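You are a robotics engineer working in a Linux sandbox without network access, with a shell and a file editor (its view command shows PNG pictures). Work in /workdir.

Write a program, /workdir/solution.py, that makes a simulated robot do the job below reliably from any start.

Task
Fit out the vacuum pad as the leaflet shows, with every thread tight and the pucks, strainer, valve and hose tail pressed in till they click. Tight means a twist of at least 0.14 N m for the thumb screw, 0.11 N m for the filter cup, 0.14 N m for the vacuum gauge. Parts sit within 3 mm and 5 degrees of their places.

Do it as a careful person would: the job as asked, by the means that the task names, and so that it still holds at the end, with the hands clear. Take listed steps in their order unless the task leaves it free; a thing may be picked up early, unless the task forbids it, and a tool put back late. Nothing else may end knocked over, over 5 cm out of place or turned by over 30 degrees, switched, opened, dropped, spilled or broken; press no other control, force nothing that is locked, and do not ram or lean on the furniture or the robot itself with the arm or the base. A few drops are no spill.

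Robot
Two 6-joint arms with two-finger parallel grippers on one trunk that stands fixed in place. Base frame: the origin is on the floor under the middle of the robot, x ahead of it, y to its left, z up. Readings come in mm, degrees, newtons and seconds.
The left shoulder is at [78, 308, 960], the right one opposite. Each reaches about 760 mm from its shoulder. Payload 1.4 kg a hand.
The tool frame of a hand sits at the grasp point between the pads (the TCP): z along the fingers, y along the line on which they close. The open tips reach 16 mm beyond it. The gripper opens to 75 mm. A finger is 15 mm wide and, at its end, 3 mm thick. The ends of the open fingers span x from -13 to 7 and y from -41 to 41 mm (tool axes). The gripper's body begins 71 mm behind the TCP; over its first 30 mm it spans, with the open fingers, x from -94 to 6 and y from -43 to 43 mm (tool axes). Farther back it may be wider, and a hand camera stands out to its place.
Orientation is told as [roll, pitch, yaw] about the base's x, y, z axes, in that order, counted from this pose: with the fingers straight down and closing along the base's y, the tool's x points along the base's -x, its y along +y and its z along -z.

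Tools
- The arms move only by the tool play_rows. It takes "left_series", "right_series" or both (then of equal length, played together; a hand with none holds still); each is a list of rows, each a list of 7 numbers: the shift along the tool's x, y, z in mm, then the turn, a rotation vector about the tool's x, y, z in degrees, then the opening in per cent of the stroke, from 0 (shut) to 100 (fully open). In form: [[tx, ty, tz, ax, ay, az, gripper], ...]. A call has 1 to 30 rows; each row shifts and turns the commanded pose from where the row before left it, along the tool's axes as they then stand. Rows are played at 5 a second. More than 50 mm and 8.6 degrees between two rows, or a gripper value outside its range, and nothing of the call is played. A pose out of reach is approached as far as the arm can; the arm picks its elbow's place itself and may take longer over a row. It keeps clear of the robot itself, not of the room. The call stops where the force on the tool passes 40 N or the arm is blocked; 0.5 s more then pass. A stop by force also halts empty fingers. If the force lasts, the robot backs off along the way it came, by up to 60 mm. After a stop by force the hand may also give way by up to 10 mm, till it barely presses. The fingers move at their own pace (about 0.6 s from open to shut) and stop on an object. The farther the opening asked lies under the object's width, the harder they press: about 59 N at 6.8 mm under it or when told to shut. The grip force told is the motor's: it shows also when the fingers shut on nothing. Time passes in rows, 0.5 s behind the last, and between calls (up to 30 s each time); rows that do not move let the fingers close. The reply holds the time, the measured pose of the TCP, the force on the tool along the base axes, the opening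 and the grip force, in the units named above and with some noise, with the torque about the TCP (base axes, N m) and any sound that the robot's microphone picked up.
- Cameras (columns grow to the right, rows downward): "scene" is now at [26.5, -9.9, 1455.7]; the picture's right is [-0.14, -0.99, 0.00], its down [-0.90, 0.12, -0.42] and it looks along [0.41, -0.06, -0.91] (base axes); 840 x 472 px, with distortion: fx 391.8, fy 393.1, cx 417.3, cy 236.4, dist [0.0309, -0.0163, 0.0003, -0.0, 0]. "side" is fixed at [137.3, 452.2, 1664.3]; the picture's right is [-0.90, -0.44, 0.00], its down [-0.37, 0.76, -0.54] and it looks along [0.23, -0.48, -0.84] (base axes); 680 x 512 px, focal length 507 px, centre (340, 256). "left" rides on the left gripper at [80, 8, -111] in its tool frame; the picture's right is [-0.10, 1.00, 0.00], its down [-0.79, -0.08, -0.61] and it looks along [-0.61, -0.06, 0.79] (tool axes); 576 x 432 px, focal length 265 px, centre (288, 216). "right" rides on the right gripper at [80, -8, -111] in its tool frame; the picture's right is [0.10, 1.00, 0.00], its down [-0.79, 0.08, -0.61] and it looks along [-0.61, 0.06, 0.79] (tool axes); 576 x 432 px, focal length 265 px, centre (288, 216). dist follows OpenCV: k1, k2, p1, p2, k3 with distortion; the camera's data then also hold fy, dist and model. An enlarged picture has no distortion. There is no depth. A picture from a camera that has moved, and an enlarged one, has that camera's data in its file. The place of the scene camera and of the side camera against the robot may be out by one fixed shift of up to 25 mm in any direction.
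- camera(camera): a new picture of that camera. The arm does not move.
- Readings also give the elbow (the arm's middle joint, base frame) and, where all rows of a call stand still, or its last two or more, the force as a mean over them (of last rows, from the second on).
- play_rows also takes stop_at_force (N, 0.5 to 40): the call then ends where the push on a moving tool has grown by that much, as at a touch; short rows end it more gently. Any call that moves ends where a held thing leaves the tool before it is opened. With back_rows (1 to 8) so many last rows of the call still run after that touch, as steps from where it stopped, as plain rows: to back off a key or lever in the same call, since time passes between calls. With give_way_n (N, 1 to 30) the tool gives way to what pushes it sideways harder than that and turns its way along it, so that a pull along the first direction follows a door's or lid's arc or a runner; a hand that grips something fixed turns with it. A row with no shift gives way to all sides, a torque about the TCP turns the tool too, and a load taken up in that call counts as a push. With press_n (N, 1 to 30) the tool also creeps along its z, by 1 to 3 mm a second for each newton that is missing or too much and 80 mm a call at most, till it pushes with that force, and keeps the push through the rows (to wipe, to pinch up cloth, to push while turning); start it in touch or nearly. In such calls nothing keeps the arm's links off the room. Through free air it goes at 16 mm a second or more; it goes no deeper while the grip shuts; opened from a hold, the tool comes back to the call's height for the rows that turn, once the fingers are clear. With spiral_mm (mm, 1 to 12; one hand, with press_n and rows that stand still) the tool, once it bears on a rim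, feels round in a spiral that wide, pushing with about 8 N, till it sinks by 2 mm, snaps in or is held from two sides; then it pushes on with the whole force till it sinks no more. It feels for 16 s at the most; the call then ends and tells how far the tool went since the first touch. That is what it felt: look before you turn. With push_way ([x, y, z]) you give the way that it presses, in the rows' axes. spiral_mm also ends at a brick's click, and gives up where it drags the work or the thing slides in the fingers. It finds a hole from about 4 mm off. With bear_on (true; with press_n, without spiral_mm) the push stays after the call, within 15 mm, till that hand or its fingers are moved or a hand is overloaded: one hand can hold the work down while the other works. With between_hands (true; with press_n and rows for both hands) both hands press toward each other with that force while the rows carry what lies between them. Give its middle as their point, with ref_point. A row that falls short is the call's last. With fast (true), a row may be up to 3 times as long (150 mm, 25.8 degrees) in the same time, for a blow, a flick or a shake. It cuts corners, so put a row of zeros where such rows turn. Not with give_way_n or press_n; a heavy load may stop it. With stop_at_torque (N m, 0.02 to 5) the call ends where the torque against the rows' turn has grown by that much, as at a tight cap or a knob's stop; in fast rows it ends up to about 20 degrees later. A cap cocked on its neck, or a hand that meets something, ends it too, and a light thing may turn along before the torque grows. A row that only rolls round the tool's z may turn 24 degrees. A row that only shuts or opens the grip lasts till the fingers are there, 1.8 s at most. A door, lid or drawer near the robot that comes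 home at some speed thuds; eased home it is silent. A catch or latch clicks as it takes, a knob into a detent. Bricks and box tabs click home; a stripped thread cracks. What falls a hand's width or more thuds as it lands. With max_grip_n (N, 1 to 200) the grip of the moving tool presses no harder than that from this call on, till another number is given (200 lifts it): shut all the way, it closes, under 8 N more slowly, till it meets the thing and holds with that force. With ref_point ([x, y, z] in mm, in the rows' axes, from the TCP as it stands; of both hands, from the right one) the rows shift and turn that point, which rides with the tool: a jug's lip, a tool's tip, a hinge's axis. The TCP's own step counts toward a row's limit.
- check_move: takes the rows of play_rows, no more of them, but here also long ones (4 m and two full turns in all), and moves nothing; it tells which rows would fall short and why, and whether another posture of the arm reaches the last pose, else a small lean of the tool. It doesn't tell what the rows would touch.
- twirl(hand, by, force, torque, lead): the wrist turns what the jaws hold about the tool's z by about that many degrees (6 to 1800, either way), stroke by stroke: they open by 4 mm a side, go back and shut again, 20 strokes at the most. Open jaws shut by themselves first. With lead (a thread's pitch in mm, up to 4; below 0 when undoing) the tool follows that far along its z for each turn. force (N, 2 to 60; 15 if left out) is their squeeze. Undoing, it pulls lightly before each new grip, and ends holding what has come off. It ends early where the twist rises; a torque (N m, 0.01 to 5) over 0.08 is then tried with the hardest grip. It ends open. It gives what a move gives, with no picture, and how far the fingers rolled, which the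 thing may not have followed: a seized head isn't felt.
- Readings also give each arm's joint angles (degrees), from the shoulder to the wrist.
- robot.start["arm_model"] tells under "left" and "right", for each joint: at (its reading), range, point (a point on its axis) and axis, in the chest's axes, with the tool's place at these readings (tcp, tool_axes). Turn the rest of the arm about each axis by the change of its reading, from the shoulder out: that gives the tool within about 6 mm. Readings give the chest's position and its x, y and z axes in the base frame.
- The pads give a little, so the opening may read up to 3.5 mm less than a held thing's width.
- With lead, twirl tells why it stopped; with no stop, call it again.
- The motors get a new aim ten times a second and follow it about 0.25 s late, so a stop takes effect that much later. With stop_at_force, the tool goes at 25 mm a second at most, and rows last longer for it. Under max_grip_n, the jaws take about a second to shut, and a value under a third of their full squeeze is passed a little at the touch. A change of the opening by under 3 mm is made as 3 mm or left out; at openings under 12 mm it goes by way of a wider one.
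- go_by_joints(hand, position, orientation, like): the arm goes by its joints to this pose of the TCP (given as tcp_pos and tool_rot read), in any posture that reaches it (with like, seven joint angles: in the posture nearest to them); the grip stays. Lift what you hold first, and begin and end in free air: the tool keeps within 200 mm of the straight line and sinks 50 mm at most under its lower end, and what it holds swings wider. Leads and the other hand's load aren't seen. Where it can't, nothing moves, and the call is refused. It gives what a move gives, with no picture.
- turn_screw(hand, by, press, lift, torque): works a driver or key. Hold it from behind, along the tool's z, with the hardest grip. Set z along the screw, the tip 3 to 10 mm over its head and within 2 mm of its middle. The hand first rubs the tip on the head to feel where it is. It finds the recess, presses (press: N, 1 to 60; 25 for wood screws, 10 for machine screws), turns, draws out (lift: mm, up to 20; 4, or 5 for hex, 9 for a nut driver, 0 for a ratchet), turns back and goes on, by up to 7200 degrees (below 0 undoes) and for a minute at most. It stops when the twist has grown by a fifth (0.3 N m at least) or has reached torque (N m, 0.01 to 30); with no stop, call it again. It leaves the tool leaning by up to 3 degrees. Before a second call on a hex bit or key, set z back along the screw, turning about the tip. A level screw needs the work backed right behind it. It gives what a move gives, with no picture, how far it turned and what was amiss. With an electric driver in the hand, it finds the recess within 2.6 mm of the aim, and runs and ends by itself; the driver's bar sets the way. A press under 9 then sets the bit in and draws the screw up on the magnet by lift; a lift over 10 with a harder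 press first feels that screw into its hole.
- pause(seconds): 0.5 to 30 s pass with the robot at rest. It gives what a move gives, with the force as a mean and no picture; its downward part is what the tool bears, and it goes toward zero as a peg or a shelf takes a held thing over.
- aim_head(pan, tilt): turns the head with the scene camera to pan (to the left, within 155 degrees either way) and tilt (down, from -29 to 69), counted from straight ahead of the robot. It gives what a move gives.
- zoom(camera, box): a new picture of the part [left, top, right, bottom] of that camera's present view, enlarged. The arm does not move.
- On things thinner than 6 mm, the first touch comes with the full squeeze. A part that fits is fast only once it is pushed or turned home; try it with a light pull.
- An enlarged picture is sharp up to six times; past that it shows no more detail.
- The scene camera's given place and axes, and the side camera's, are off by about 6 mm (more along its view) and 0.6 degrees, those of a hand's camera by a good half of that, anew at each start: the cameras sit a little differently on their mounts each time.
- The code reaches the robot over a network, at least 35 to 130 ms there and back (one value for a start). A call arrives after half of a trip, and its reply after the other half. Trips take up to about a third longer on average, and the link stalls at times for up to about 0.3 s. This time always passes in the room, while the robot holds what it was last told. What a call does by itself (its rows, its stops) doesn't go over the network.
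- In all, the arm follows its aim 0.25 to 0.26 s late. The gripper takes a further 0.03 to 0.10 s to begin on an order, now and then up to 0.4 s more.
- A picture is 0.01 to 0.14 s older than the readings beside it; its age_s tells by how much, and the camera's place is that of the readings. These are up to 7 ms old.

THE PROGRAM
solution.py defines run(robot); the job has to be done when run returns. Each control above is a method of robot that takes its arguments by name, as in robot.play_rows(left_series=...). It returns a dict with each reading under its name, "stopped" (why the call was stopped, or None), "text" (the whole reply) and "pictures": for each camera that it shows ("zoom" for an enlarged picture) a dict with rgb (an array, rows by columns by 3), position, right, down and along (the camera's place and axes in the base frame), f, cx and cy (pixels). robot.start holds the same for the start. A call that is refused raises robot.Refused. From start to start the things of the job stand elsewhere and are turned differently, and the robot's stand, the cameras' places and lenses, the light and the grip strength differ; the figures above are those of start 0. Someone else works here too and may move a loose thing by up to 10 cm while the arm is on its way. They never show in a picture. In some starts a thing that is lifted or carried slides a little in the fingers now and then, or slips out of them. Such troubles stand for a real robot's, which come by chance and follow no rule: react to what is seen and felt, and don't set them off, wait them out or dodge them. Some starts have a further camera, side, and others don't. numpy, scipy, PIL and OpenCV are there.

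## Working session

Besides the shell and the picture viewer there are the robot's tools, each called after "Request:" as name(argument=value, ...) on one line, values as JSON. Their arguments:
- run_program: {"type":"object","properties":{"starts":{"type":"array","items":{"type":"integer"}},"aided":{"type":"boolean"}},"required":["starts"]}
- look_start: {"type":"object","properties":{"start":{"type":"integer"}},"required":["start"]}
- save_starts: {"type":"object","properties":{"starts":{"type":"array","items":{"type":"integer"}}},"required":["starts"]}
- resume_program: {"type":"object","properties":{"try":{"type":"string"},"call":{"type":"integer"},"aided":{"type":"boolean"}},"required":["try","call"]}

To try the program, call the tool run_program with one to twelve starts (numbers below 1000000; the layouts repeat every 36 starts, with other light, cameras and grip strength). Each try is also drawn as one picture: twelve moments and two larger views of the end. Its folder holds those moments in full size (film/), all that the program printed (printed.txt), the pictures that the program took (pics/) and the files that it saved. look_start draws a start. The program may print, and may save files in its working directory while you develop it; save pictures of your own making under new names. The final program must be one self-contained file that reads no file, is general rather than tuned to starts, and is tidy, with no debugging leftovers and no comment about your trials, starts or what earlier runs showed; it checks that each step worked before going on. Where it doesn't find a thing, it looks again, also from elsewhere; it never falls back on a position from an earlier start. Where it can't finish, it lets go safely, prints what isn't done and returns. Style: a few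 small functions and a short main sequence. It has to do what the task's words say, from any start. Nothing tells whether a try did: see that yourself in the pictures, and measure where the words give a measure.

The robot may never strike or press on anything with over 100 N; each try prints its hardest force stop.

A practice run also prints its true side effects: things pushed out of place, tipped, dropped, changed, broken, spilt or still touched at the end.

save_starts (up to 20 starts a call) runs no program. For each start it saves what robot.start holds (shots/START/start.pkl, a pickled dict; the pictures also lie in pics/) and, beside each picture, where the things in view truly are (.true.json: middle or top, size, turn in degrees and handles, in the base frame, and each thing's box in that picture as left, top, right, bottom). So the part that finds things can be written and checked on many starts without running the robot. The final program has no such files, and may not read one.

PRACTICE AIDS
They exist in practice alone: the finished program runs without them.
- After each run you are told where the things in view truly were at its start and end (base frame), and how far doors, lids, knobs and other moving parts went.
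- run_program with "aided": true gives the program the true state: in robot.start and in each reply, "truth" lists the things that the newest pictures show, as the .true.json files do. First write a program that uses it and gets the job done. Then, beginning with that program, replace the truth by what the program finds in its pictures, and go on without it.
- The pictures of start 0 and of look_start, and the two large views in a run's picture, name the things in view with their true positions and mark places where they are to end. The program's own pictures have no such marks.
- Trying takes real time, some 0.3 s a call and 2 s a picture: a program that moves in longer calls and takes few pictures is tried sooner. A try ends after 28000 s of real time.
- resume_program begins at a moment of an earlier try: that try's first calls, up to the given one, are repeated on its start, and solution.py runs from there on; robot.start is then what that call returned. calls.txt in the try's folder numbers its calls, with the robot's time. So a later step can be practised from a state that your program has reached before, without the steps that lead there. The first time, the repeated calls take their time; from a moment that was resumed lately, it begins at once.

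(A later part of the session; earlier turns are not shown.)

```bash
cd /workdir; cat src/h_skills*
```

```text
# ---------------------------------------------------------------- taking and laying down

SQUEEZE = {"cup": 24, "cartridge": 30}  # newtons; all else takes the full grip
LEEWAY = 3  # by how much a grip may have turned out deeper than planned


def one_grip(hand):
    """The grip that a hand has on its part."""
    return Grips(inv(hand.hold)[None], np.array([hand.width]), np.zeros(1))


def get_behind(bench, hand, tool):
    """Come down on a pose with the fingers shut."""
    bench.use(hand)
    hand.travel(pose(HOVER * Z) @ tool, bench.relief(), 0)
    hand.line(pose(14 * Z) @ tool)
    hand.settle(tool, 2.5)


def back_off(hand, heading):
    hand.line(pose(-4 * heading) @ hand.pose(), 4, rest=0)
    hand.line(pose(HOVER * Z) @ hand.pose(), 10)


def shove(bench, thing, push):
    """Slide a part over the table with the shut fingers, in stretches so short that nothing heavy gives way."""
    hand, heading = push.hand, unit(push.shift)
    note("shove", thing.kind, hand.name, push.cost, push.shift, "tilt", angle_between(push.tool[:3, 2], -Z))  # DEBUG
    get_behind(bench, hand, push.tool)
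    for distance in np.arange(7, norm(push.shift) + 8, 10):
        hand.line(pose(distance * heading) @ push.tool, 3, push=0.5 * WEIGHTS.get(thing.kind, 0) * heading, rest=0)
        gone = (hand.pose() - push.tool)[:3, 3] @ heading
        note("  gone", distance, (hand.pose() - push.tool)[:3, 3], hand.reading("ft_force"))  # DEBUG
        if gone < distance - 18:
            break
    thing.T = pose(max(gone - 7, 0) * heading) @ thing.T
    back_off(hand, heading)


def plan_grasp(bench, thing, route):
    """A grasp on a part; one that lies too awkwardly for that is shoved elsewhere instead."""
    grasp = route.grasp(thing, bench.relief(thing), bench.random)
    if grasp and grasp.effort + 5 * bench.misses < 15:
        return grasp
    push = route.push(thing, bench.relief(), bench.bounds, bench.random)
    note("awkward", grasp and grasp.effort, push and push.cost, route.prospects(thing, np.zeros((1, 3))))  # DEBUG
    if push and not (grasp and push.cost > grasp.effort + 5 * bench.misses):
        shove(bench, thing, push)
        bench.misses = 0
        raise Trouble(f"the {thing.kind} had to be shoved")
    if not grasp:
        bench.doubted += [Thing(thing.kind, thing.T)] * (bench.failures > 1)
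        raise Trouble(f"there is no way to take the {thing.kind}")
    return grasp


def take(bench, thing, route):
    """Pick up a loose part in a way that suits its route; returns the hand."""
    grasp = route.grasp(thing, bench.relief(thing), bench.random)
    bench.inspect(grasp.hand if grasp else bench.nearest_hand(thing.middle()), thing)
    for _ in range(4):
        grasp = plan_grasp(bench, thing, route)
        hand, before = grasp.hand, squared(thing)
        note("take", thing.kind, hand.name, grasp.cost, grasp.effort, "tilt", angle_between(grasp.tool[:3, 2], -Z), grasp.width, grasp.opening)  # DEBUG
        bench.use(hand)
        hand.travel(hover(grasp.tool), bench.relief(), min(grasp.opening, 75))
        view = hand.look(thing.middle(), thing.shape.radius + 15)
        poses = thing.T @ turn(X, [0, 16, -16] if norm(gap(thing.T, before)) > 10 else [0])
        seen = locate(view, thing.kind, poses, 10, bench.around(hand, thing), (3, 3, 0.8, 1.5, 1.5, 3), 1)
        shot("hover", view, [seen], others=hand.fingers())  # DEBUG
        bench.confirm(hand, view, thing, seen)
        tool = squared(thing) @ inv(before) @ grasp.tool
        if norm(gap(grasp.tool, tool) / [1, 1, 1, 4, 4, 4]) < 5:
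            break
    hand.line(hover(tool, 14))
    hand.settle(tool)
    missed = gap(tool, hand.pose())
    width = hand.grip(0, SQUEEZE.get(thing.kind, 200)) if norm(missed[:3]) < 4 else 0
    note(" grip", width, missed)  # DEBUG
    if not -4 < width - grasp.width < 2:
        hand.grip(min(grasp.opening, 75))
        hand.line(hover(tool))
        bench.misses += 1
        bench.doubted += [Thing(thing.kind, thing.T)] * (bench.misses > 1)
        raise Trouble(f"the fingers missed the {thing.kind}")
    hand.held, hand.width, hand.source = thing, grasp.width, hand.pose()
    hand.hold = inv(tool @ step(missed * [1, 0, 1, 0, 1, 0])) @ squared(thing)
    lift(hand)
    if "strip" in thing.kind:
        tell_side(hand, (width + hand.reading("grip_width")) / 2)
    bench.sight_held(hand, hand.look(thing.middle(), thing.shape.radius + 10))
    return hand


def lift(hand):
    """Raise the held part, or leave it where it is if a thread holds it there."""
    here = hand.pose()
    hand.line(hover(here, 14), 7)
    note(" lifted", (hand.pose() - here)[2, 3], hand.reading("ft_force"))  # DEBUG
    if hand.held.threaded and (hand.pose() - here)[2, 3] < 4:
        hand.line(here, 7)
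        raise Trouble(f"the {let_go(hand).kind} is stuck")
    with contextlib.suppress(OutOfReach):
        hand.line(hover(here), 12)


def tell_side(hand, width):
    """A strip is a millimetre higher than wide, so the fingers' width tells which of its faces they hold."""
    note(" strip width", width, hand.width)  # DEBUG
    if abs(hand.hold[1, 1]) < 0.95 and abs(hand.hold[1, 2]) < 0.95:
        return
    hand.width = 13 if width > 11.15 else 12
    if (hand.width == 13) != (abs(hand.hold[1, 2]) > 0.7):
        hand.hold = hand.hold @ turn(X, 90)
        hand.held.T = hand.pose() @ hand.hold


def let_go(hand):
    """Open the fingers a little and draw back."""
    here, thing = hand.pose(), hand.held
    hand.follow([here], rest=0)
    hand.held = None
    hand.grip(hand.width + 8)
    with contextlib.suppress(OutOfReach):
        hand.line(hover(here, 12), 8, rest=0)
        hand.line(hover(here))
    return thing


def tip_over(hand):
    """Bear a tilted strip's edge on the ground and draw the opening fingers out level, so that it falls toward them."""
    here = pose(-3 * Z) @ hand.pose()
    back = unit((hover(here) - here)[:3, 3] * [1, 1, 0])
    hand.line(here, 1.5, push=-2 * Z, rest=2)
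    hand.play(hand.lead(pose(np.outer(np.arange(4, 29, 4), back)) @ here, -2 * Z), [0, 0] + [hand.width + 8] * 5)


def set_down(bench, hand, route):
    """Lay the held part on the spot from which its route goes on best."""
    costs, stop = route.by_stop(hand, one_grip(hand))
    tool, rest = stop(0) if np.isfinite(costs[0]) else (pose(2 * Z) @ hand.source, hand.source @ hand.hold)
    note("set down", costs[0], tool[:3, 3], "tilt", angle_between(tool[:3, 2], -Z), angle_between((tool @ hand.hold)[:3, 2], Z))  # DEBUG
    hand.travel(hover(tool), route.relief)
    hand.line(hover(tool, 8))
    hand.settle(tool)
    held, resting = (carry(T, hand.held.shape.corners)[:, 2].min() for T in (tool @ hand.hold, rest))
    hand.line(pose((resting - held) * Z) @ tool, 1.5)
    if abs(tool[2, 1]) > 0.6:
        tip_over(hand)
    let_go(hand).T = rest


def choose(bench, seat):
    """The loose part to bring to a seat: one that lies on it already, else the handiest of those that are well seen."""
    kind = seat.kind
    if not of_kind(kind, bench.trusted() if bench.failures % 2 else bench.loose):
        bench.scout(kind)
    things = of_kind(kind, bench.loose)
    near = [thing for thing in things if norm(thing.middle() - seat.pose(bench)[:3, 3]) < 25 + thing.shape.radius / 2]
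    things = near or of_kind(kind, bench.trusted()) or things
    if len(things) == 1:
        return things[0]
    route = bench.route(kind, seat.goal(bench))
    grasps = [route.grasp(thing, bench.relief(thing), bench.random) for thing in things]
    return things[np.argmin([grasp.cost if grasp else np.inf for grasp in grasps])]


def fetch(bench, seat):
    """Get a part into a hand such that the hand can bring it to the seat; returns the hand."""
    kind = seat.kind
    for _ in range(5):
        thing = choose(bench, seat)
        route = bench.route(kind, seat.goal(bench), thing)
        hand = take(bench, thing, route)
        straight = bench.route(kind, seat.goal(bench, LEEWAY)).straight(hand, one_grip(hand))[0][0]
        if straight < RESTAGE + 10 or straight < route.by_stop(hand, one_grip(hand))[0][0] + 3:
            return hand
        set_down(bench, hand, route)
    raise Trouble(f"no fitting grip on the {kind}")


# ---------------------------------------------------------------- fitting parts

class Seat:
    """Where a part belongs on its host, the height at which it meets its opening, and how it is put and made fast."""

    def __init__(self, kind, host, place, entry, put, fasten, yaw=0):
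        self.kind, self.host, self.T = kind, host, pose(place) @ turn(Z, yaw)
        self.entry, self.put, self.fasten = entry, put, fasten
        self.ready = {"screw": 8, "cup": 10, "fence": 20}.get(kind, entry - 1.5 if entry else 5)  # the most that it stands up once put
        self.thing, self.done, self.redo = None, False, False

    def pose(self, bench):
        return bench.host(self.host).T @ self.T

    def goal(self, bench, leeway=0):
        """The pose as far down as the fingers have to bring the part."""
        return self.pose(bench) @ pose(Z * (leeway + 2))


def take_aim(bench, hand, seat):
    bench.sight_work(hand, seat.host, seat.pose(bench)[:3, 3], max(80, SHAPES[seat.kind].radius + 20))


def arrive(bench, hand, seat, start):
    """Carry the held part to a start pose (in the seat's frame) and take aim there.

    Returns a function that gives the tool pose for any such pose, and one that tells the part's present one."""
    def tool_at(T):
        return seat.pose(bench) @ T @ spin @ inv(hand.hold)

    for _ in range(3):
        goal, hold = seat.goal(bench, LEEWAY), hand.hold
        costs, tool = bench.route(seat.kind, goal).straight(hand, one_grip(hand))
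        if np.isinf(costs[0]):
            raise Trouble(f"the {seat.kind} lies badly in the fingers")
        spin = inv(goal) @ tool(0) @ hand.hold
        note("arrive", seat.kind, costs[0], "tilt", angle_between(tool(0)[:3, 2], -Z))  # DEBUG
        hand.travel(pose(22 * Z) @ tool_at(start), bench.relief())
        hand.line(tool_at(start))
        take_aim(bench, hand, seat)
        if norm(gap(hold, hand.hold)[3:]) < 8:
            break
    return tool_at, lambda: gap(seat.pose(bench), hand.pose() @ hand.hold @ inv(spin))


def peck_in(bench, hand, seat):
    """Dip the part onto its opening, each time a little elsewhere, until it sinks in."""
    def dip(aim, *heights):
        hand.follow(tool_at(pose(np.outer(seat.entry + np.array(heights), Z)) @ aim))
        return offset()[:3] - seat.entry * Z

    landings = [-1.1, -1.1]
    for n in range(24):
        if n % 8 == 0:
            tool_at, offset = arrive(bench, hand, seat, pose((seat.entry + 12) * Z))
            centre = dip(np.eye(4), 13, 13, 10, 7, 4) * [-0.6, -0.6, 0]
            note("  dry", offset())  # DEBUG
        if n % 4 == 0:
            take_aim(bench, hand, seat)
        skew = np.sin(2.1 * n) * min(1, n / 6) * (seat.kind == "fence")
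        aim = pose(centre + carry(turn(Z, 137.5 * n), (0.55 + n // 8 * 0.25) * np.sqrt(n % 8) * X)) @ turn(Z, skew)
        rim = sorted(landings)[-2]
        landings.append(dip(aim, 10, 10, 7, 4, 1, -2, -5)[2])
        note("  peck", aim[:2, 3] - centre[:2], offset()[:3] - seat.entry * Z, hand.reading("ft_force")[2])  # DEBUG
        if landings[-1] < rim - 1.6 and dip(aim, -7, -9)[2] < rim - 3.4:
            break
    else:
        raise Trouble(f"the {seat.kind} does not find its hole")
    note("  sank", offset(), hand.reading("ft_force")[2])  # DEBUG
    hand.line(pose(-min(offset()[2] - 5, 25) * Z * (seat.kind == "cup")) @ hand.pose(), 3)
    stir(hand, (0, 2, 4, 5, 2, 0) if seat.fasten is screw_home else (0,))
    for aside in 2.5 * SPINS[np.arange(8) * 9 % 24, :3, 0]:
        if offset()[2] > seat.ready - 1.7 and seat.fasten is screw_home:
            dip(pose(aside) @ aim, *(offset()[2] - seat.entry + np.array([2.5, 2.5, 0, -3])))
            note("   jog", offset())  # DEBUG
    note("  down", offset(), hand.reading("ft_force")[2])  # DEBUG


def stir(hand, radii):
    """Circle with the held part under a light push, so that it drops as deep as it will."""
    centre = hand.pose()
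    for radius in radii:
        centre[2, 3] = hand.pose()[2, 3] - 1
        hand.follow(pose(radius * SPINS[::3 if radius else 12, :3, 0]) @ centre, -2.5 * Z, rest=0)
        note("   stir", hand.pose()[:3, 3] - centre[:3, 3], hand.reading("ft_force")[2])  # DEBUG


def slide_in(bench, hand, seat):
    """Set the manifold on the pad's board and slide its nipple into the plate."""
    tool_at, offset = arrive(bench, hand, seat, pose([0, -18, 14]))
    inward = seat.pose(bench)[:3, 1]
    for n in range(10):
        aside = 0.7 * (n // 2) * (-1) ** (n // 2)
        hand.settle(tool_at(pose([aside, -15, 1])))
        hand.line(tool_at(pose([aside, -15, 0])), push=-1.5 * Z)
        hand.line(tool_at(pose([aside, 0, 0])), 2, push=1.5 * inward - 1.5 * Z, rest=2)
        note("  slide", offset())  # DEBUG
        if offset()[1] > -8:
            hand.line(tool_at(pose(Y)), 2, push=4.5 * inward - 1.5 * Z, rest=3)
            note("  slide", offset())  # DEBUG
            return
    raise Trouble("the manifold's nipple does not find its hole")


def lay_in(bench, hand, seat):
    """Dip a corner of the strip into the groove, slide it against an end and a side, and lay it flat."""
    tool_at, offset = arrive(bench, hand, seat, pose(20 * Z))
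    axes, place = seat.pose(bench)[:3, :3], seat.pose(bench)[:3, 3]
    short, slope = (4, 3) if seat.kind == "long strip" else (5.5, 9)

    def stance(ways, x, y, z, roll=0, pitch=0):
        corner = SHAPES[seat.kind].corners.max(0) * ways * [1, 1, -1]
        return tool_at(pose([x, y, z] * ways) @ about(corner, turn(Y, ways[0] * pitch) @ turn(X, -ways[1] * roll)))

    def freedom(ways):
        tool, points = stance(ways, -short, -3, 1.5, 16, slope), hand_skin(hand.width)
        return min(hand.reach(tool)[1], 5, 1.5 * bench.relief().room(tool[None], points[points[:, 2] < -5])[0])

    def ease_to(push, *where):
        hand.line(stance(ways, *where), 1.5, 2, push=axes @ (push * ways * [1, 1, -1]), rest=2)
        note("  lay", where, np.append(offset()[:3] * ways, offset()[3:]), hand.reading("ft_force"))  # DEBUG
        return offset()[:3] * ways

    ways = np.where(np.array([(tool_at(np.eye(4))[:3, 3] - place) @ axes[:, 0], (arm_base(hand.side) - place) @ axes[:, 1], 1]) < 0, -1, 1)
    for attempt in range(4):
        ways = max(ways, ways * [1, -1, 1], key=freedom)
        note("  ways", ways, freedom(ways), freedom(ways * [1, -1, 1]))  # DEBUG
        hand.settle(stance(ways, 0, 0, 19))
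        take_aim(bench, hand, seat)
        hand.line(stance(ways, -short, -3, 19, 16, slope), 6, rest=0)
        hand.settle(stance(ways, -short, -3, 7, 16, slope))
        if ease_to((0, 0, 1), -short, -3, 1.5, 16, slope)[2] < 12 + 0.7 * slope and ease_to((2, 0, 1), 0.5, -3, 1.5, 16, slope)[0] < 5:
            ease_to((1.5, 0, 2), 0.5, -3, 1.5, 16)
            ease_to((0.5, 1.5, 2), 0.5, 0.5, 0.5, 16)
< truncated lines 316-334 >
...tance * along) @ start, 1, push=-2 * Z, rest=2)
        take_aim(bench, hand, seat)
        note("  play", distance, push, carry(inv(seat.pose(bench)) @ hand.pose(), middle), (hand.pose() - start)[:3, 3] @ seat.pose(bench)[:3, :3])  # DEBUG
        return carry(inv(seat.pose(bench)) @ hand.pose(), middle)[0]

    reached = [slide(-2.5, -2), slide(2.5, 2)]
    aim = np.mean(reached)
    for _ in range(6):
        reached.append(slide(aim, 0))
        off = reached[-1] - (min(reached) + max(reached)) / 2
        if abs(off) < 0.6:
            break
        aim -= 0.8 * off


def adopt(bench, seat, thing):
    """Count a loose part as standing on the seat."""
    bench.loose.remove(thing)
    bench.fitted.append(thing)
    seat.thing = thing


def unseat(bench, seat, reason):
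    """Count the part on a seat as loose again, to be put anew."""
    bench.fitted.remove(seat.thing)
    bench.loose.append(seat.thing)
    seat.thing, seat.done, seat.redo = None, False, True
    raise Misfit(f"the {seat.kind} {reason}")


# how a rolled strip jams in the groove
WEDGED = pose([[0, -1.4, 1.7], [0, 1.4, 1.7], [0, -1.3, 3], [0, 1.3, 3], [0, 0, 2.3]]) @ turn(X, [21, -21, 33, -33, 45])


def seen_on_seat(view, kind, place, others):
    """A part as a view shows it on its seat, in which it may stand too high or askew."""
    if kind in ROUND:
        return locate(view, kind, place @ pose(np.outer(np.arange(0, 13, 2), Z)), 0.5, others, (0.4, 0.4, 4, 1.5, 1.5, 1))
    seen = locate(view, kind, place @ pose(np.outer([0, 5, 10] if kind == "fence" else [0], Z)), 3, others, (2, 1.5), 1)
    rolled = locate(view, kind, place @ WEDGED, 3, others, (2, 1.5), 2) if "strip" in kind else seen
    return rolled if rolled.quality > seen.quality + 0.05 else seen


def behold(bench, hand, seat):
    """Look whether the part stands on its seat, first from where the hand is, if any; returns how far it is off (mm, degrees)."""
    thing, kind = seat.thing, seat.kind
    for again in False, True:
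        if again or not hand or angle_between(carry(hand.pose(), hand.mount[:3, 3]) - thing.middle(), Z) > 50:
            hand = hand or bench.nearest_hand(thing.middle())
            bench.visit(hand, thing.middle(), thing.shape.radius)
        view = bench.sight_work(hand, seat.host, thing.middle(), max(70, thing.shape.radius + 20))
        seen = seen_on_seat(view, kind, seat.pose(bench), bench.around(hand, thing))
        off = gap(seat.pose(bench), seen.T)
        note("measure", kind, seen.quality, off)  # DEBUG
        shot("measure", view, [seen], others=bench.around(hand, thing), crop=(thing.middle(), thing.shape.radius + 20))  # DEBUG
        if seen.quality > (0.5 if "strip" in kind else 0.44) and norm(off[:2]) < 4.5 and off[2] < seat.ready:
            thing.T, thing.quality = seen.T, seen.quality
            return off if abs(off[3]) < 15 else unseat(bench, seat, "is wedged")
    bench.upset = kind not in ROUND
    unseat(bench, seat, "is not on its seat")


def fingertip(bench, points, relief, slant=30):
    """The best hand and tool poses to have the shut fingertips at these points, in one attitude; or None."""
    leans = turn(np.array(list(itertools.product(range(-slant, slant + 1, 10), repeat=2))) @ [X, Y])
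    attitude = (leans[:, None] @ SPINS).reshape(-1, 4, 4) @ pose(axes=DOWN)
    tips = carry(attitude, np.array([[6, 3, 16], [6, -3, 16], [-6, 3, 16], [-6, -3, 16]]))
    weights = np.exp(-tips[..., 2:] + tips[..., 2:].min(1, keepdims=True))
    lowest = (tips * weights).sum(1) / weights.sum(1) * [1, 1, 0] + tips[..., 2:].min(1) * Z
    tools = pose(np.array(points)[:, None] - lowest) @ attitude
    costs = np.array([sum(tool_costs(hand, pose(2 * Z) @ row, [0], relief) for row in tools) for hand in bench.hands])
    costs += 6 * np.array([[hand.parked] for hand in bench.hands]) + bench.random.uniform(0, 0.5, costs.shape)
    which, best = np.unravel_index(costs.argmin(), costs.shape)
    if not np.isfinite(costs.min()):
        raise Trouble("no way to get the fingertips there")
    return bench.hands[which], tools[:, best]


def poke(bench, seat, spots, force):
    """Press on spots (in the seat's frame), up to the force or to a click; returns by how much each lies higher."""
    place, before = seat.pose(bench), bench.pad.T
    relief = Relief(bench.things(seat.thing) + [Thing(seat.kind, place)], bench.table)
    hand, tools = fingertip(bench, carry(place, np.array(spots)), relief)
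    bench.use(hand)
    hand.travel(pose(35 * Z) @ tools[0], bench.relief(), 0)
    take_aim(bench, hand, seat)
    rise, rises = np.clip(gap(seat.pose(bench), seat.thing.T)[2], 0, 12), []

    def press(push):
        hand.follow([pose((hand.pose() - tool)[2, 3] * Z) @ tool], -push * Z, rest=2)
        note("  poke", push, hand.reading("ft_force"), hand.pose()[:3, 3] - tool[:3, 3])  # DEBUG

    for tool in bench.pad.T @ inv(before) @ tools:
        hand.line(pose((rise + 22) * Z) @ tool, rest=0)
        hand.settle(pose((rise + 6) * Z) @ tool)
        hand.line(pose((rise - 3) * Z) @ tool, 1.5)
        for push in np.linspace(0, force, int(force / 4) + 1)[1:]:
            if not bench.link.clicked:
                press(push)
        press(4)
        rises.append((hand.pose() - tool)[2, 3])
        hand.line(pose((rise + 22) * Z) @ tool, rest=0)
    hand.line(pose(35 * Z) @ tool)
    hand.grip(50)
    note("stands", seat.kind, np.array(rises))  # DEBUG
    return np.array(rises)


def top_spots(seat):
    """Where to press on a part: its middle, or both ends of a long one."""
    length, _, top = seat.thing.shape.corners.max(0)
    return [(0, 0, top)] if seat.kind in ROUND else [(length - 15, 0, top), (15 - length, 0, top)]


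def rest_home(bench, seat):
    off = gap(seat.pose(bench), seat.thing.T)
    if norm(off[:3]) > 2.6 or norm(off[3:]) > 3:
        unseat(bench, seat, "does not lie right")


def click_home(bench, seat):
    for _ in range(3):
        if not bench.link.clicked:
            poke(bench, seat, top_spots(seat), 33)
    if not bench.link.clicked:
        unseat(bench, seat, "does not click home")


def press_home(bench, seat):
    for _ in range(2):
        if abs(poke(bench, seat, top_spots(seat), 20)).max() < 3.2:
            return
    unseat(bench, seat, "does not go down")


def bed_home(bench, seat):
    """Press on both ends of a strip, and tell their heights against the plate beside it."""
    for _ in range(2):
        first, plate, last = poke(bench, seat, np.insert(top_spots(seat), 1, (0, -20, -1.5), 0), 8)
        if min(first, last) - plate < -5:
            bench.upset = True
            unseat(bench, seat, "is not on its seat")
        if max(first, last) - plate < 2.6:
            return
    unseat(bench, seat, "does not go down")


SLIP_GRIP = {"screw": 45, "gauge": 24, "cup": 24}  # newtons, at which the fingers slip before the thread suffers
TIGHT = 0.24  # N m, as read with the wrist's friction in it


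def turning_range(bench, seat):
    """The hand that can turn a seated part the farthest in one stroke, and its tool poses for that stroke.

    Where an upright hand does not reach well, it leans."""
    width, best = ROUND[seat.kind][0][1], (-np.inf, None, None)
    relief, top = bench.relief(seat.thing), seat.thing.shape.corners[:, 2].max()
    for hand, lean in itertools.product(bench.hands, (0, 15, 28)):
        tools = seat.pose(bench) @ turn(Z, np.arange(0, -720, -10)) @ pose((top - 4) * Z) @ turn(Y, -lean) @ pose(11 * Z, DOWN)
        margin = hand.reach(tools)[1]
        fine = (margin > 3) & (hand.reach(hover(tools, 30))[1] > 1) & (relief.room(tools, hand_skin(width, width + 8)) > 1)
        for first in range(36):
            count = np.argmin(np.append(fine[first:first + 21], False))
            score = min(count, 6 + count / 2) + margin[first:first + count + 1].min().clip(0, 20) / 15 - 2 * hand.parked - lean / 3
            if count > 3 and score > best[0]:
                best = score, hand, tools[first:first + count]
    if best[1] is None:
        raise Trouble(f"there is no room to turn the {seat.kind}")
    return best[1:]


def stroke(hand, tools, push):
    """Turn through the tool poses bit by bit, until the part resists or the slipping fingers stray off it.

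    Returns the index of the last pose, and the sign of tightness that showed: 0 for none, 1 for a clear one."""
    stride = 90 // hand.width
    for first in range(0, len(tools) - 1, stride):
        last = min(first + stride, len(tools) - 1)
        hand.follow(tools[last:first:-2][::-1], push, rest=0, fast=True)
        resisted, strayed = hand.reading("ft_torque")[2] > TIGHT, norm((hand.pose() - tools[last])[:2, 3]) > 6
        if resisted or strayed:
            return last, 1 if resisted else 0.5
    return last, 0


def twist(bench, seat, way, most):
    """Turn the part in (way 1) or out (way -1) by up to so many degrees; returns how far, whether it got tight, and the hand."""
    hand, tools = turning_range(bench, seat)
    hand.width, before = ROUND[seat.kind][0][1], bench.pad.T
    bench.use(hand)
    hand.travel(hover(tools[::way][0], 30), bench.relief(), hand.width + 9)
    rise = behold(bench, hand, seat)[2]
    tools = pose(rise / 2 * Z) @ bench.pad.T @ inv(before) @ tools[::way]
    hand.settle(tools[0])
    reached = tightness = turned = 0
    note("strokes", hand.name, len(tools), way, "tilt", angle_between(tools[0][:3, 2], -Z))  # DEBUG
    while turned < most and tightness < 3:
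        hand.play([hand.aim], [hand.width + 9])
        hand.follow(np.vstack([tools[reached::-2], tools[:1]]), fast=True)
        hand.grip(0, SLIP_GRIP[seat.kind] * (1 if way > 0 else 1.4))
        seat.thing.threaded = True
        reached, sign = stroke(hand, tools, -2.5 * Z * (way > 0))
        turned, tightness = turned + 10 * reached, tightness + sign if sign and way > 0 else 0
        note("  stroke", bench.link.reply["time"], reached, hand.reading("grip_width"), gap(tools[reached], hand.pose()), hand.reading("ft_torque")[2], tightness)  # DEBUG
    let_go(hand)
    return turned, tightness >= 3, hand


def screw_home(bench, seat):
    """Turn the part in till it is tight, and out again if it got tight before it was down."""
    turned, tight, hand = twist(bench, seat, 1, 3200)
    if not tight:
        unseat(bench, seat, "does not get tight")
    if behold(bench, hand, seat)[2] > 2.2 and turned < 800:
        twist(bench, seat, -1, turned + 200)
        raise Trouble(f"the {seat.kind} got tight before it was down")


def free_run(bench, thing, margin, heading=-X):
    """How far the pad may be slid, by default toward the robot, before it comes within a margin (mm) of a thing."""
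    runs = np.arange(0, 200, 5)
    points = carry(inv(bench.pad.T), carry(thing.T, thing.shape.skin) - runs[:, None, None] * heading) - bench.pad.shape.middle
    met = (abs(points) < np.ptp(bench.pad.shape.corners, axis=0) / 2 + margin)[..., :2].all(-1).any(-1)
    return runs[met].min(initial=999)


def wanted_pull(bench):
    """How far the pad is to come toward the robot for the arms to reach its plate and screws; the table's edge sets a limit."""
    pull = max(bench.pad.T[0, 3] - 360, carry(bench.pad.T, bench.pad.shape.holes[-2:])[:, 0].max() - 410)
    pull = min(pull, carry(bench.pad.T, bench.pad.shape.corners)[:, 0].min() - bench.bounds[0, 0] + 73)
    return pull if pull > 20 else 0


def clear_away(bench, things):
    for thing in things:
        route = bench.route(thing.kind, None, thing, keep_out=200)
        set_down(bench, take(bench, thing, route), route)


def clear_way(bench):
    """Move the parts that lie before the pad, or in the gaps beside it, to free spots."""
    pull, near = wanted_pull(bench), [thing for thing in bench.trusted() if thing.middle()[0] < bench.pad.middle()[0] + 20]
    clear_away(bench, [thing for thing in near if pull and free_run(bench, thing, 8) < pull + 10])


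def draw_near(bench):
    """Pull the pad by its rim toward the robot."""
    pull = min(wanted_pull(bench), *(free_run(bench, thing, -4) - 10 for thing in bench.trusted()))
    if pull < 20:
        return
    rims = bench.pad.T @ pose([[-85.5, -25, 0], [85.5, -25, 0], [7, -70.7, 0], [7, 70.7, 0]]) @ turn(Z, [90, 90, 0, 0])
    tools = rims[rims[:, 0, 3].argmin()] @ HALF_TURNS[:2, None] @ turn(Y, np.arange(-20, 21, 10)) @ pose(12.5 * Z, DOWN)
    tools, relief = tools.reshape(-1, 4, 4), bench.relief()
    costs = np.array([tool_costs(hand, pose(8 * Z) @ tools, [17], relief) for hand in bench.hands])
    which, best = np.unravel_index(costs.argmin(), costs.shape)
    hand, grip = bench.hands[which], inv(bench.pad.T) @ tools[best]
    bench.use(hand)
    hand.travel(hover(tools[best], 25), relief, 17)
    bench.sight_work(hand, "pad", tools[best][:3, 3], 100)
    hand.settle(hover(bench.pad.T @ grip, 7))
    hand.line(bench.pad.T @ grip, 2, push=-2 * Z)
    width, here = hand.grip(0, 30), hand.pose()
    if width > 4:
        hand.line(pose(-pull * X) @ here, 6, push=-10 * X)
    note("drag", pull, width, hand.pose()[:3, 3] - here[:3, 3])  # DEBUG
    bench.move_work(pose((hand.pose()[:3, 3] - here[:3, 3]) * [1, 1, 0]))
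    hand.width = 9
    let_go(hand)
    bench.survey()
    if wanted_pull(bench) > 30:
        raise Trouble("the pad did not come near enough")


def slide_back(bench):
    """Push the pad back to about where it stood, with no more force than that takes."""
    way, relief = (bench.pad_home - bench.pad.middle()) * [1, 1, 0], bench.relief()
    if norm(way) < 35:
        return
    heading = unit(way)
    run = min(norm(way) - 15, *(free_run(bench, board, -4, heading) - 10 for board in bench.boards))
    sides = carry(bench.pad.T, bench.pad.shape.middle + [[-120, 0, 0], [120, 0, 0], [0, -135, 0], [0, 135, 0]])
    tools = pose(sides[(sides @ heading).argmin()] - 12 * heading + 9 * Z) @ SPINS[6:19] @ pose(axes=DOWN)
    costs = np.array([tool_costs(hand, tools, [0], relief) + 30 / hand.reach(pose(way) @ tools)[1].clip(0.5) for hand in bench.hands])
    if run < 10 or np.isinf(costs.min()):
        raise Trouble("there is no way to push the pad back")
    which, best = np.unravel_index(costs.argmin(), costs.shape)
    hand, tool, gone, force = bench.hands[which], tools[best], 0, 0
    note("slide back", hand.name, run, costs.min(), "tilt", angle_between(tool[:3, 2], -Z), tool[:3, 3] - bench.table * Z)  # DEBUG
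    get_behind(bench, hand, tool)
    while gone < run + 7 and force < 24:
        hand.line(pose((gone + 6) * heading) @ tool, 2.5, push=force * heading, rest=0)
        before, gone = gone, (hand.pose() - tool)[:3, 3] @ heading
        force += 1.5 * (gone - before < 3)
        note("  gone", force, gap(tool, hand.pose())[3:], (hand.pose() - tool)[:3, 3], hand.reading("ft_force"))  # DEBUG
    bench.move_work(pose(max(gone - 7, 0) * heading))
    back_off(hand, heading)
    bench.survey()
    if norm(bench.pad_home - bench.pad.middle()) > 40:
        raise Trouble("the pad did not go back to its place")
```

```bash
cd /workdir; cat src/i_main*
```

```text
# ---------------------------------------------------------------- the job

def leaflet_steps():
    """The seats in the leaflet's order."""
    return [
        Seat("manifold", "pad", (0, -109, -17), 0, slide_in, rest_home),
        *(Seat("screw", "manifold", (x, -36, 6), 14, peck_in, screw_home) for x in (40, -40)),
        *(Seat("puck", "pad", (x, y, 0), 9, peck_in, click_home) for x, y in PUCK_HOLES),
        Seat("strainer", "pad", (0, 0, 0), 9, peck_in, click_home),
        *(Seat("long strip", "pad", (0, 60 * way, 1.5), 0, lay_in, bed_home, yaw=90 - 90 * way) for way in (1, -1)),
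        *(Seat("short strip", "pad", (75 * way, 0, 1.5), 0, lay_in, bed_home, yaw=-90 * way) for way in (1, -1)),
        Seat("fence", "pad", (114, 0, -17), 12, peck_in, press_home, yaw=90),
        Seat("cartridge", "manifold", (-28, 0, 30), 11, peck_in, press_home),
        Seat("cup", "manifold", (-28, 0, 24), 30, peck_in, screw_home),
        Seat("gauge", "manifold", (22, 0, 26.2), 8.8, peck_in, screw_home),
        Seat("hose tail", "manifold", (-67, 0, 24), 11, peck_in, click_home),
        Seat("valve", "manifold", (66.5, 0, 24), 11, peck_in, click_home),
    ]


def fit_part(bench, seat):
    """Bring a part onto its seat, unless it is there already, and make it fast."""
    strays = bench.loose if bench.failures % 4 == 3 else bench.trusted()
    clear_away(bench, [thing for thing in strays if thing.kind != seat.kind and not free_run(bench, thing, -12)])
    for thing in list(bench.loose):
        off = gap(seat.pose(bench) @ symmetries(seat.kind), thing.T)
        if thing.kind == seat.kind and not (seat.thing or seat.redo) and (abs(off) < [3, 3, seat.ready, 6, 6, 9]).all(1).any():
            adopt(bench, seat, thing)
    if seat.thing is None:
        seat.redo = False
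        hand = fetch(bench, seat)
        bench.link.clicked = False
        seat.put(bench, hand, seat)
        adopt(bench, seat, let_go(hand))
        behold(bench, hand, seat)
    else:
        behold(bench, None, seat)
    seat.fasten(bench, seat)
    seat.thing.T = seat.thing.T if seat.kind == "manifold" else seat.pose(bench)
    seat.done, bench.link.clicked = True, False


def review(bench, seats):
    """Look again at the strips and the fence, which only lie in their seats, and feel for those that look doubtful."""
    for seat in seats:
        if seat.done and seat.kind in ("long strip", "short strip", "fence"):
            with contextlib.suppress(Misfit):
                askew = (abs(behold(bench, None, seat)) > [2.6, 2, 1.7, 2.5, 1.4, 1]).any()
                if askew or ("strip" in seat.kind and seat.thing.quality < 0.78):
                    seat.fasten(bench, seat)
                seat.thing.T = seat.pose(bench)


def fit_all(bench, seats):
    """Fit the parts in their order, and again those that don't stay in place; returns the trouble that ends it, if any."""
    for _ in range(4):
        for seat in seats:
            if not seat.done: note("=====", seats.index(seat), seat.kind, bench.link.reply["time"])  # DEBUG
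            trouble = None if seat.done else persist(bench, fit_part, seat)
            if trouble:
                return trouble
        note("===== review", bench.link.reply["time"])  # DEBUG
        trouble = persist(bench, review, seats, tries=3)
        if all(seat.done for seat in seats):
            return None
    return trouble or "parts keep coming out of their seats"


def stand_back(bench):
    """Lay down what a hand still holds and get the hands clear."""
    for hand in bench.hands:
        if hand.held and abs(hand.reading("grip_width") - hand.width) < 4:
            with contextlib.suppress(OutOfReach):
                lift(hand)
            set_down(bench, hand, bench.route(hand.held.kind, None, keep_out=200))
        elif not hand.parked:
            hand.width = min(hand.reading("grip_width"), 60)
            with contextlib.suppress(Trouble):
                let_go(hand)
    for hand in bench.hands:
        hand.park(bench.relief())


def persist(bench, action, *arguments, tries=16):
    """Do something, looking anew and trying again after trouble; returns the last trouble if it can't be done."""
    bench.misses = 0
    for hand in bench.hands:
        hand.setbacks = []
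    for bench.failures in range(tries):
        try:
            if bench.upset:
                stand_back(bench)
                bench.survey()
            bench.upset = False
            return action(bench, *arguments)
        except (Trouble, ValueError, IndexError) as trouble:
            bench.upset, last = bench.upset or not isinstance(trouble, Misfit), trouble
            print(f"Trying again, as {trouble}")
            for hand in bench.hands:
                hand.setbacks += [hand.pose()] * (not hand.parked and not isinstance(trouble, Misfit))
            note("TROUBLE", trouble, bench.link.reply["time"])  # DEBUG
            if not isinstance(trouble, Trouble): note(__import__("traceback").format_exc())  # DEBUG
    return last


def get_ready(robot):
    """Find the work, with the head turned further ways if need be, and tie both arms to it; None if that fails."""
    for pan, tilt in (0, 56), (0, 48), (20, 56), (-20, 56):
        bench = Bench(robot)
        try:
            bench.open(pan, tilt)
            for hand, board in zip(bench.hands, bench.boards):
                bench.calibrate(hand, board)
            return bench
        except Trouble as trouble:
            print(f"Looking again: {trouble}")


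def run(robot):
    bench, seats = get_ready(robot), leaflet_steps()
    if bench is None:
        return print("Not done: the work could not be made out, so nothing is fitted")
    persist(bench, clear_way)
    persist(bench, draw_near, tries=3)
    sealed = [seat.kind for seat in seats].index("fence")
    trouble = fit_all(bench, seats[:sealed]) or fit_all(bench, seats)
    if trouble:
        print(f"Not done, because {trouble}:", ", ".join(seat.kind for seat in seats if not seat.done))
    elif persist(bench, slide_back, tries=2):
        print("Not done: the fitted pad is not back where it stood")
    persist(bench, stand_back, tries=3)
```

```bash
cd /workdir; sed -n 314,336p src/h_skills*; cat src/e_arm*; cat dev/gp.py; nproc
```

```text
            ease_to((1.5, 0, 2), 0.5, -3, 1.5, 16)
            ease_to((0.5, 1.5, 2), 0.5, 0.5, 0.5, 16)
            ease_to((0, 1.5, 2.5), 0.5, 0.5, 0)
            for x, y in (-1, 0), (0, -1), (1, 0), (0, 1):
                ease_to((1.5 * x, 1.5 * y, 3), x, y, 0)
            if ease_to((0, 0, 4), 0, 0, 0)[2] < 2 + 0.5 * attempt:
                return seat.kind == "short strip" and leave_play(bench, hand, seat)
        hand.line(pose(18 * Z) @ hand.pose(), 5)
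        ways[0] *= -1
    raise Trouble(f"the {seat.kind} does not go into the groove")


def leave_play(bench, hand, seat):
    """Slide the held strip against its neighbours at both ends, then bed it midway, where it bears on neither."""
    start, along = hand.pose(), seat.pose(bench)[:3, 0]
    middle = carry(inv(start), seat.pose(bench)[:3, 3])

    def slide(distance, push):
        hand.line(pose(distance * along + 2.5 * Z) @ start, 1.5, push=push * along, rest=2)
        if not push:
            hand.line(pose(distance * along) @ start, 1, push=-2 * Z, rest=2)
        take_aim(bench, hand, seat)
        note("  play", distance, push, carry(inv(seat.pose(bench)) @ hand.pose(), middle), (hand.pose() - start)[:3, 3] @ seat.pose(bench)[:3, :3])  # DEBUG
# ---------------------------------------------------------------- the arms

# joint offsets, displacement of the base, displacement of the camera, sag under gravity
ERROR_SIZES = np.array([3, 3, 3, 3, 3, 5] + [8, 8, 8, 0.8, 0.8, 0.8] + [3, 3, 4, 0.4, 0.4, 0.4] + [0.6] * 4)
LAGS = np.outer([-1, 1], [0.2, 0.7, 0.6, 0.42, 0.4, 0.42])  # degrees by which each joint trails, going down and going up
STIFFNESS = np.array([80, 80, 80, 10, 10, 10])  # N m per radian
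FINGER_ENDS = np.array([[5.2, -39.05, 14], [5.2, 39.05, 14]])  # the middles of the open fingers' ends, in the tool's frame


class Link:
    """The robot, with its latest readings."""

    def __init__(self, robot):
        self.robot, self.reply = robot, robot.start
        self.clicked = False  # whether a part was heard to snap in, and not to pop out again

    def call(self, control, **arguments):
        try:
            reply = getattr(self.robot, control)(**arguments)
        except self.robot.Refused as refusal:
            raise Trouble(f"{control} was refused: {refusal}") from refusal
        if "left_tcp_pos" in reply:
            self.reply = reply
            self.clicked = ("snap" in reply["text"] or self.clicked) and not re.search(r"\bpop\b", reply["text"])
            for line in reply["text"].split("\n"):  # DEBUG
                if "heard" in line: note("   <<", line)  # DEBUG
            if reply["stopped"]: note("STOPPED", control, reply["time"], reply["stopped"])  # DEBUG
        return reply

    def zoom(self, camera, middle, width, size):
        """An enlarged picture about a pixel, kept within a picture of that size."""
        extent = np.minimum(np.rint(width * size / size[0]), size)
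        corner = np.rint(np.clip(middle - extent / 2, 0, size - extent))
        return self.call("zoom", camera=camera, box=[int(k) for k in (*corner, *(corner + extent))])["pictures"]["zoom"]


class Hand:
    """One arm, with a model of how its true pose differs from its readings."""

    def __init__(self, link, name):
        self.link, self.name, self.side = link, name, SIDES[name]
        self.white, self.opening = np.full(3, 200.0), 75.0
        self.lags = LAGS.copy()
        self.wanted = self.way = np.zeros(6)  # the joint angles that the last move was to end at, and their way there
        self.aim, self.parked = self.read_pose(), False
        self.held = self.hold = self.width = None  # the thing in the fingers, its pose in the tool's frame, its width
        self.source = None  # the tool's pose as it took that thing
        self.setbacks = []  # the tool's poses at which the present step has failed
        s = self.side
        axes = np.array([[0.0973 * s, -0.7875, -0.6086], [0.9952, 0.0768 * s, 0.0597 * s], [0, -0.6116, 0.7912]])
        self.mount = pose([80.5, -8 * s, -111], Rotation.from_matrix(axes).as_matrix())
        self.lens = view_of(link.robot.start["pictures"][name], self.mount)
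        self.forget()

    def forget(self):
        self.errors, self.sightings = np.zeros(len(ERROR_SIZES)), []
        self.lens.rgb[:] = 0  # the brightest that each pixel has been, so that only the fingers stay dark

    def reading(self, what):
        return self.link.reply[f"{self.name}_{what}"]

    def joints(self):
        return np.delete(self.reading("joint angles"), 2)

    def read_pose(self):
        axes = Rotation.from_euler("xyz", self.reading("tool_rot"), degrees=True).as_matrix()
        return pose(self.reading("tcp_pos"), axes @ DOWN)

    def truly(self, read, errors=None):
        """The true tool pose for a pose as read."""
        errors = self.errors if errors is None else errors
        q = inverse(self.side, read)[0]
        upper, fore, hand = np.moveaxis(np.sin(np.radians(np.cumsum(q[..., 1:4], -1))), -1, 0)
        zero, (a, b, c, d) = 0 * upper, errors[18:]
        sag = np.stack([zero, a * (upper + 0.6 * fore), b * fore, c * hand, d * np.cos(np.radians(q[..., 4])), zero], -1)
        return self.base(errors) @ forward(self.side, q + errors[:6] + sag) @ inv(forward(self.side, q)) @ read

    def base(self, errors):
        return about([430, 0, 780], step(errors[6:12]))

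    def as_read(self, true):
        read = true
        for _ in range(4):
            read = read @ inv(self.truly(read)) @ true
        return read

    def reach(self, true):
        """Joint readings for true tool poses, and their margin to the limits."""
        a, b = self.errors[18:20]
        return inverse(self.side, inv(self.base(self.errors)) @ true, self.errors[:6] + [0, 1.2 * a, b, 0, 0, 0])

    def pose(self):
        return self.truly(self.read_pose())

    def camera_mount(self, errors=None):
        return self.mount @ step((self.errors if errors is None else errors)[12:18])

    def learn(self, view, seen):
        """Refit the error model, given a whole view with the fingers open and the camera's true pose for it."""
        self.sightings.append((self.read_pose(), seen))
        self.lens.rgb = np.maximum(self.lens.rgb, view.rgb)
        reads, cameras = (np.array(column) for column in zip(*self.sightings))
        ends = np.array([dark_peak(self.lens, pixel) for pixel in self.lens.project(FINGER_ENDS)])

        def misfit(x):
            errors = x * ERROR_SIZES
            mount = self.camera_mount(errors)
            apart = gap(self.truly(reads, errors) @ mount, cameras) / [0.6, 0.6, 0.5, 0.12, 0.12, 0.12]
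            beside = (self.lens.project(carry(self.mount @ inv(mount), FINGER_ENDS)) - ends) / 0.2 * (len(reads) > 4)
            return np.concatenate([apart.ravel(), beside.ravel(), x])

        self.errors = least_squares(misfit, self.errors / ERROR_SIZES, loss="soft_l1", f_scale=2, max_nfev=15).x * ERROR_SIZES

    def fingers(self):
        return [Thing("finger", self.pose() @ pose(way * self.reading("grip_width") / 2 * Y), FINGERS[way]) for way in (1, -1)]

    def look(self, point=None, half=0):
        """A view from the hand's camera, enlarged to half mm around the point if one is given."""
        C = self.pose() @ self.camera_mount()
        if point is None:
            picture = self.link.call("camera", camera=self.name)["pictures"][self.name]
        else:
            whole = View(self.lens.rgb, C, self.lens.focal, self.lens.centre)
            width = max(2 * half * whole.scale(point) * 1.4, whole.size[0] / 6)
            picture = self.link.zoom(self.name, whole.project(point), width, whole.size)
        view = view_of(picture, C)
        view.white = self.white
        return view

    def go(self, read):
        """Go to a pose (as read) by the joints, after which the commanded pose is known exactly."""
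        angles = Rotation.from_matrix(read[:3, :3] @ DOWN).as_euler("xyz", degrees=True)
        reply = self.link.call("go_by_joints", hand=self.name, position=read[:3, 3].tolist(), orientation=angles.tolist(),
                               like=np.insert(inverse(self.side, read)[0], 2, 0).tolist())
        self.aim, self.parked = self.read_pose() if reply["stopped"] else read, False

    def play(self, aims, openings=None, **options):
        """Command these poses (as read) one after the other, splitting steps that are too long for a row."""
        rows = []
        for aim, self.opening in zip(aims, [self.opening] * len(aims) if openings is None else openings):
            way = gap(self.aim, aim)
            count = int(max(norm(way[:3]) / 49, norm(way[3:]) / 8.5) / (3 if options.get("fast") else 1)) + 1
            for target in [self.aim @ step(way * (k + 1) / count) for k in range(count)]:
                row = gap(self.aim, target)
                rows.append([*row[:3].round(1), *row[3:].round(2), min(100, self.opening / 0.75)])  # as fine as the robot takes it
                self.aim, self.parked = self.aim @ step(np.array(rows[-1][:6])), False
        for start in range(0, len(rows), 30):
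            reply = self.link.call("play_rows", **{f"{self.name}_series": np.array(rows[start:start + 30]).tolist()}, **options)
            if self.held:
                self.held.T = self.pose() @ self.hold
            if reply["stopped"] or "out of reach" in reply["text"]:
                note("SHORT", [line for line in reply["text"].split("\n") if "reach" in line], len(rows), [x.name for x in __import__("traceback").extract_stack()[-6:-1]])  # DEBUG
                self.aim = self.read_pose()
                raise Trouble(reply["stopped"]) if reply["stopped"] else OutOfReach(f"the {self.name} arm is at its limit")

    def lead(self, poses, push=(0, 0, 0)):
        """Commands for true poses that lead each joint by its friction and by what it gives under the push (N)."""
        q = inverse(self.side, self.as_read(poses))[0]
        motion = np.diff(np.vstack([self.joints(), q]), axis=0)
        for k in range(1, len(q)):
            motion[k] += 0.6 * motion[k - 1]
        tips = forward(self.side, q[:, None] + np.vstack([np.zeros(6), np.eye(6) * 0.01]))[..., :3, 3]
        levers = (tips[:, 1:] - tips[:, :1]) / np.radians(0.01) / 1000
        weight = WEIGHTS.get(self.held.kind, 0) if self.held else 0
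        way = np.clip(motion / 0.25, -1, 1)
        self.wanted, self.way = q[-1], way[-1]
        ahead = self.lags[0] + (self.lags[1] - self.lags[0]) * (1 + way) / 2
        ahead += np.degrees((levers * (push + weight * Z)[..., None, :]).sum(-1) / STIFFNESS)
        return forward(self.side, q + ahead)

    def follow(self, poses, push=(0, 0, 0), rest=1, **options):
        aims = self.lead(np.array(poses), push)
        self.play(np.concatenate([aims] + [aims[-1:]] * rest), **options)

    def line(self, target, pace=25, turning=7.5, **options):
        """Go straight to a true pose with at most pace mm and turning degrees to a row."""
        here = self.pose()
        way = gap(here, target)
        count = int(max(norm(way[:3]) / pace, norm(way[3:]) / turning)) + 1
        shares = np.arange(1, count + 1)[:, None] / count
        self.follow(here @ pose(shares * way[:3]) @ turn(shares * way[3:]), **options)

    def adapt(self):
        """After a move through free air, correct the lags by what the joints have fallen short."""
        short = self.wanted - inverse(self.side, self.read_pose())[0]
        if abs(short).max() < 1.5:
            self.lags += 0.15 * short.clip(-0.6, 0.6) * (np.outer([-1, 1], self.way) > 0.9)
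            self.lags = self.lags.clip(LAGS - 0.6, LAGS + 0.6)

    def settle(self, target, tolerance=1.5):
        """Come down on a true pose from just above it, and again if the joints' friction leaves the tool off it."""
        aim, blocked = target, 0
        for _ in range(4):
            self.line(hover(aim, 10), 12, rest=0)
            self.line(aim, 3)
            left = (target - self.pose())[:3, 3]
            note("  settle", left)  # DEBUG
            if left[2] < -3.5:
                blocked += 1
            else:
                self.adapt()
                aim = pose(0.4 * left) @ aim
            if norm(left) < tolerance or blocked == 2:
                break

    def grip(self, opening, force=200):
        """Open or shut the fingers; returns how wide they then are."""
        self.play([self.aim], [opening], max_grip_n=force)
        return self.reading("grip_width")

    def travel(self, target, relief, opening=None):
        """Swing to a true pose along the joints, raised as far as the things on the way call for."""
        ends = inverse(self.side, np.array([self.read_pose(), self.as_read(target)]))[0]
        points = hand_skin(self.opening)
        if self.held:
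            points = np.vstack([points, carry(self.hold, self.held.shape.skin)])

        def raised(shares, angles):
            q = ends[0] + np.outer(shares, ends[1] - ends[0])
            unfold = np.outer(np.clip(q[:, 2] / 100 - 0.9, 0, 0.6), [0, 0, -1, 1, 0, 0])
            return forward(self.side, np.clip(q + np.c_[angles] * (unfold + [0, -1, 0, 1, 0, 0]), LOWEST + 2, HIGHEST - 2))

        for angle in range(0, 40, 2):
            placed = carry(self.truly(raised(np.linspace(0, 1, 50), [angle])), points)
            if (placed[..., 2] - relief.under(placed)[..., -1]).min() > 10:
                break
        across = int(2 + (abs(ends[1] - ends[0]) / [8, 8, 8, 13, 13, 15]).max())
        ramp = ease(np.arange(1, angle // 3 + 2) / (angle // 3 + 1)) * angle if angle else []
        shares = [0] * len(ramp) + [*ease(np.arange(1, across + 1) / across)] + [1] * len(ramp)
        angles = [*ramp] + [angle] * across + [angle - a for a in ramp]
        self.opening = self.opening if opening is None else opening
        try:
            self.follow(self.truly(raised(shares, angles)), fast=True)
        except OutOfReach:
            note("ASTRAY", ends, angle)  # DEBUG
            self.go(self.as_read(pose(60 * Z) @ target))
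            self.line(target)
        before = self.read_pose()  # DEBUG
        self.go(self.aim)
        if norm(gap(before, self.read_pose())[:3]) > 2.5: note("anchor", self.name, gap(before, self.read_pose()))  # DEBUG
        if norm(gap(self.read_pose(), self.aim)[:3]) > 25:
            raise Trouble(f"the {self.name} arm did not get to its aim")
        self.adapt()

    def park(self, relief=None):
        """Move out of the head camera's view."""
        place = pose([150, -480 * self.side, 1000], DOWN)
        if not self.parked:
            if relief:
                self.travel(self.truly(place), relief)
            else:
                self.go(place)
            self.parked = True


import sys; sys.path.insert(0,'/workdir/dev')
from ex import *
b=undump('/workdir/dev/ck/r48.pkl')
s=of_kind('long strip',b.loose)[0]; seat=b.seats[8]
r=b.route(s.kind,seat.goal(b),s); print(s.middle(),b.bounds,b.table)
for d in ([0,-4,0],[0,-6,0],[0,-8,0],[0,-10,0],[0,-12,0],[-40,0,0],[-60,0,0],[-80,0,0],[-100,0,0],[-120,0,0],[140,0,0],[160,0,0],[180,0,0],[220,0,0]):
    t=Thing(s.kind,pose(d)@s.T); g=r.grasp(t,b.relief(s),b.random); print(d,g and (round(g.cost,1),round(g.effort,1),g.hand.name,g.opening,g.tool[:3,3],g.tool[:3,2]),r.prospects(s,np.array([d])))
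print(len(grips_for('long strip').T)); 
T=pose([240,105,765])@SPINS@pose(axes=DOWN)
for h in b.hands: print(h.reach(T)[1])
2
```

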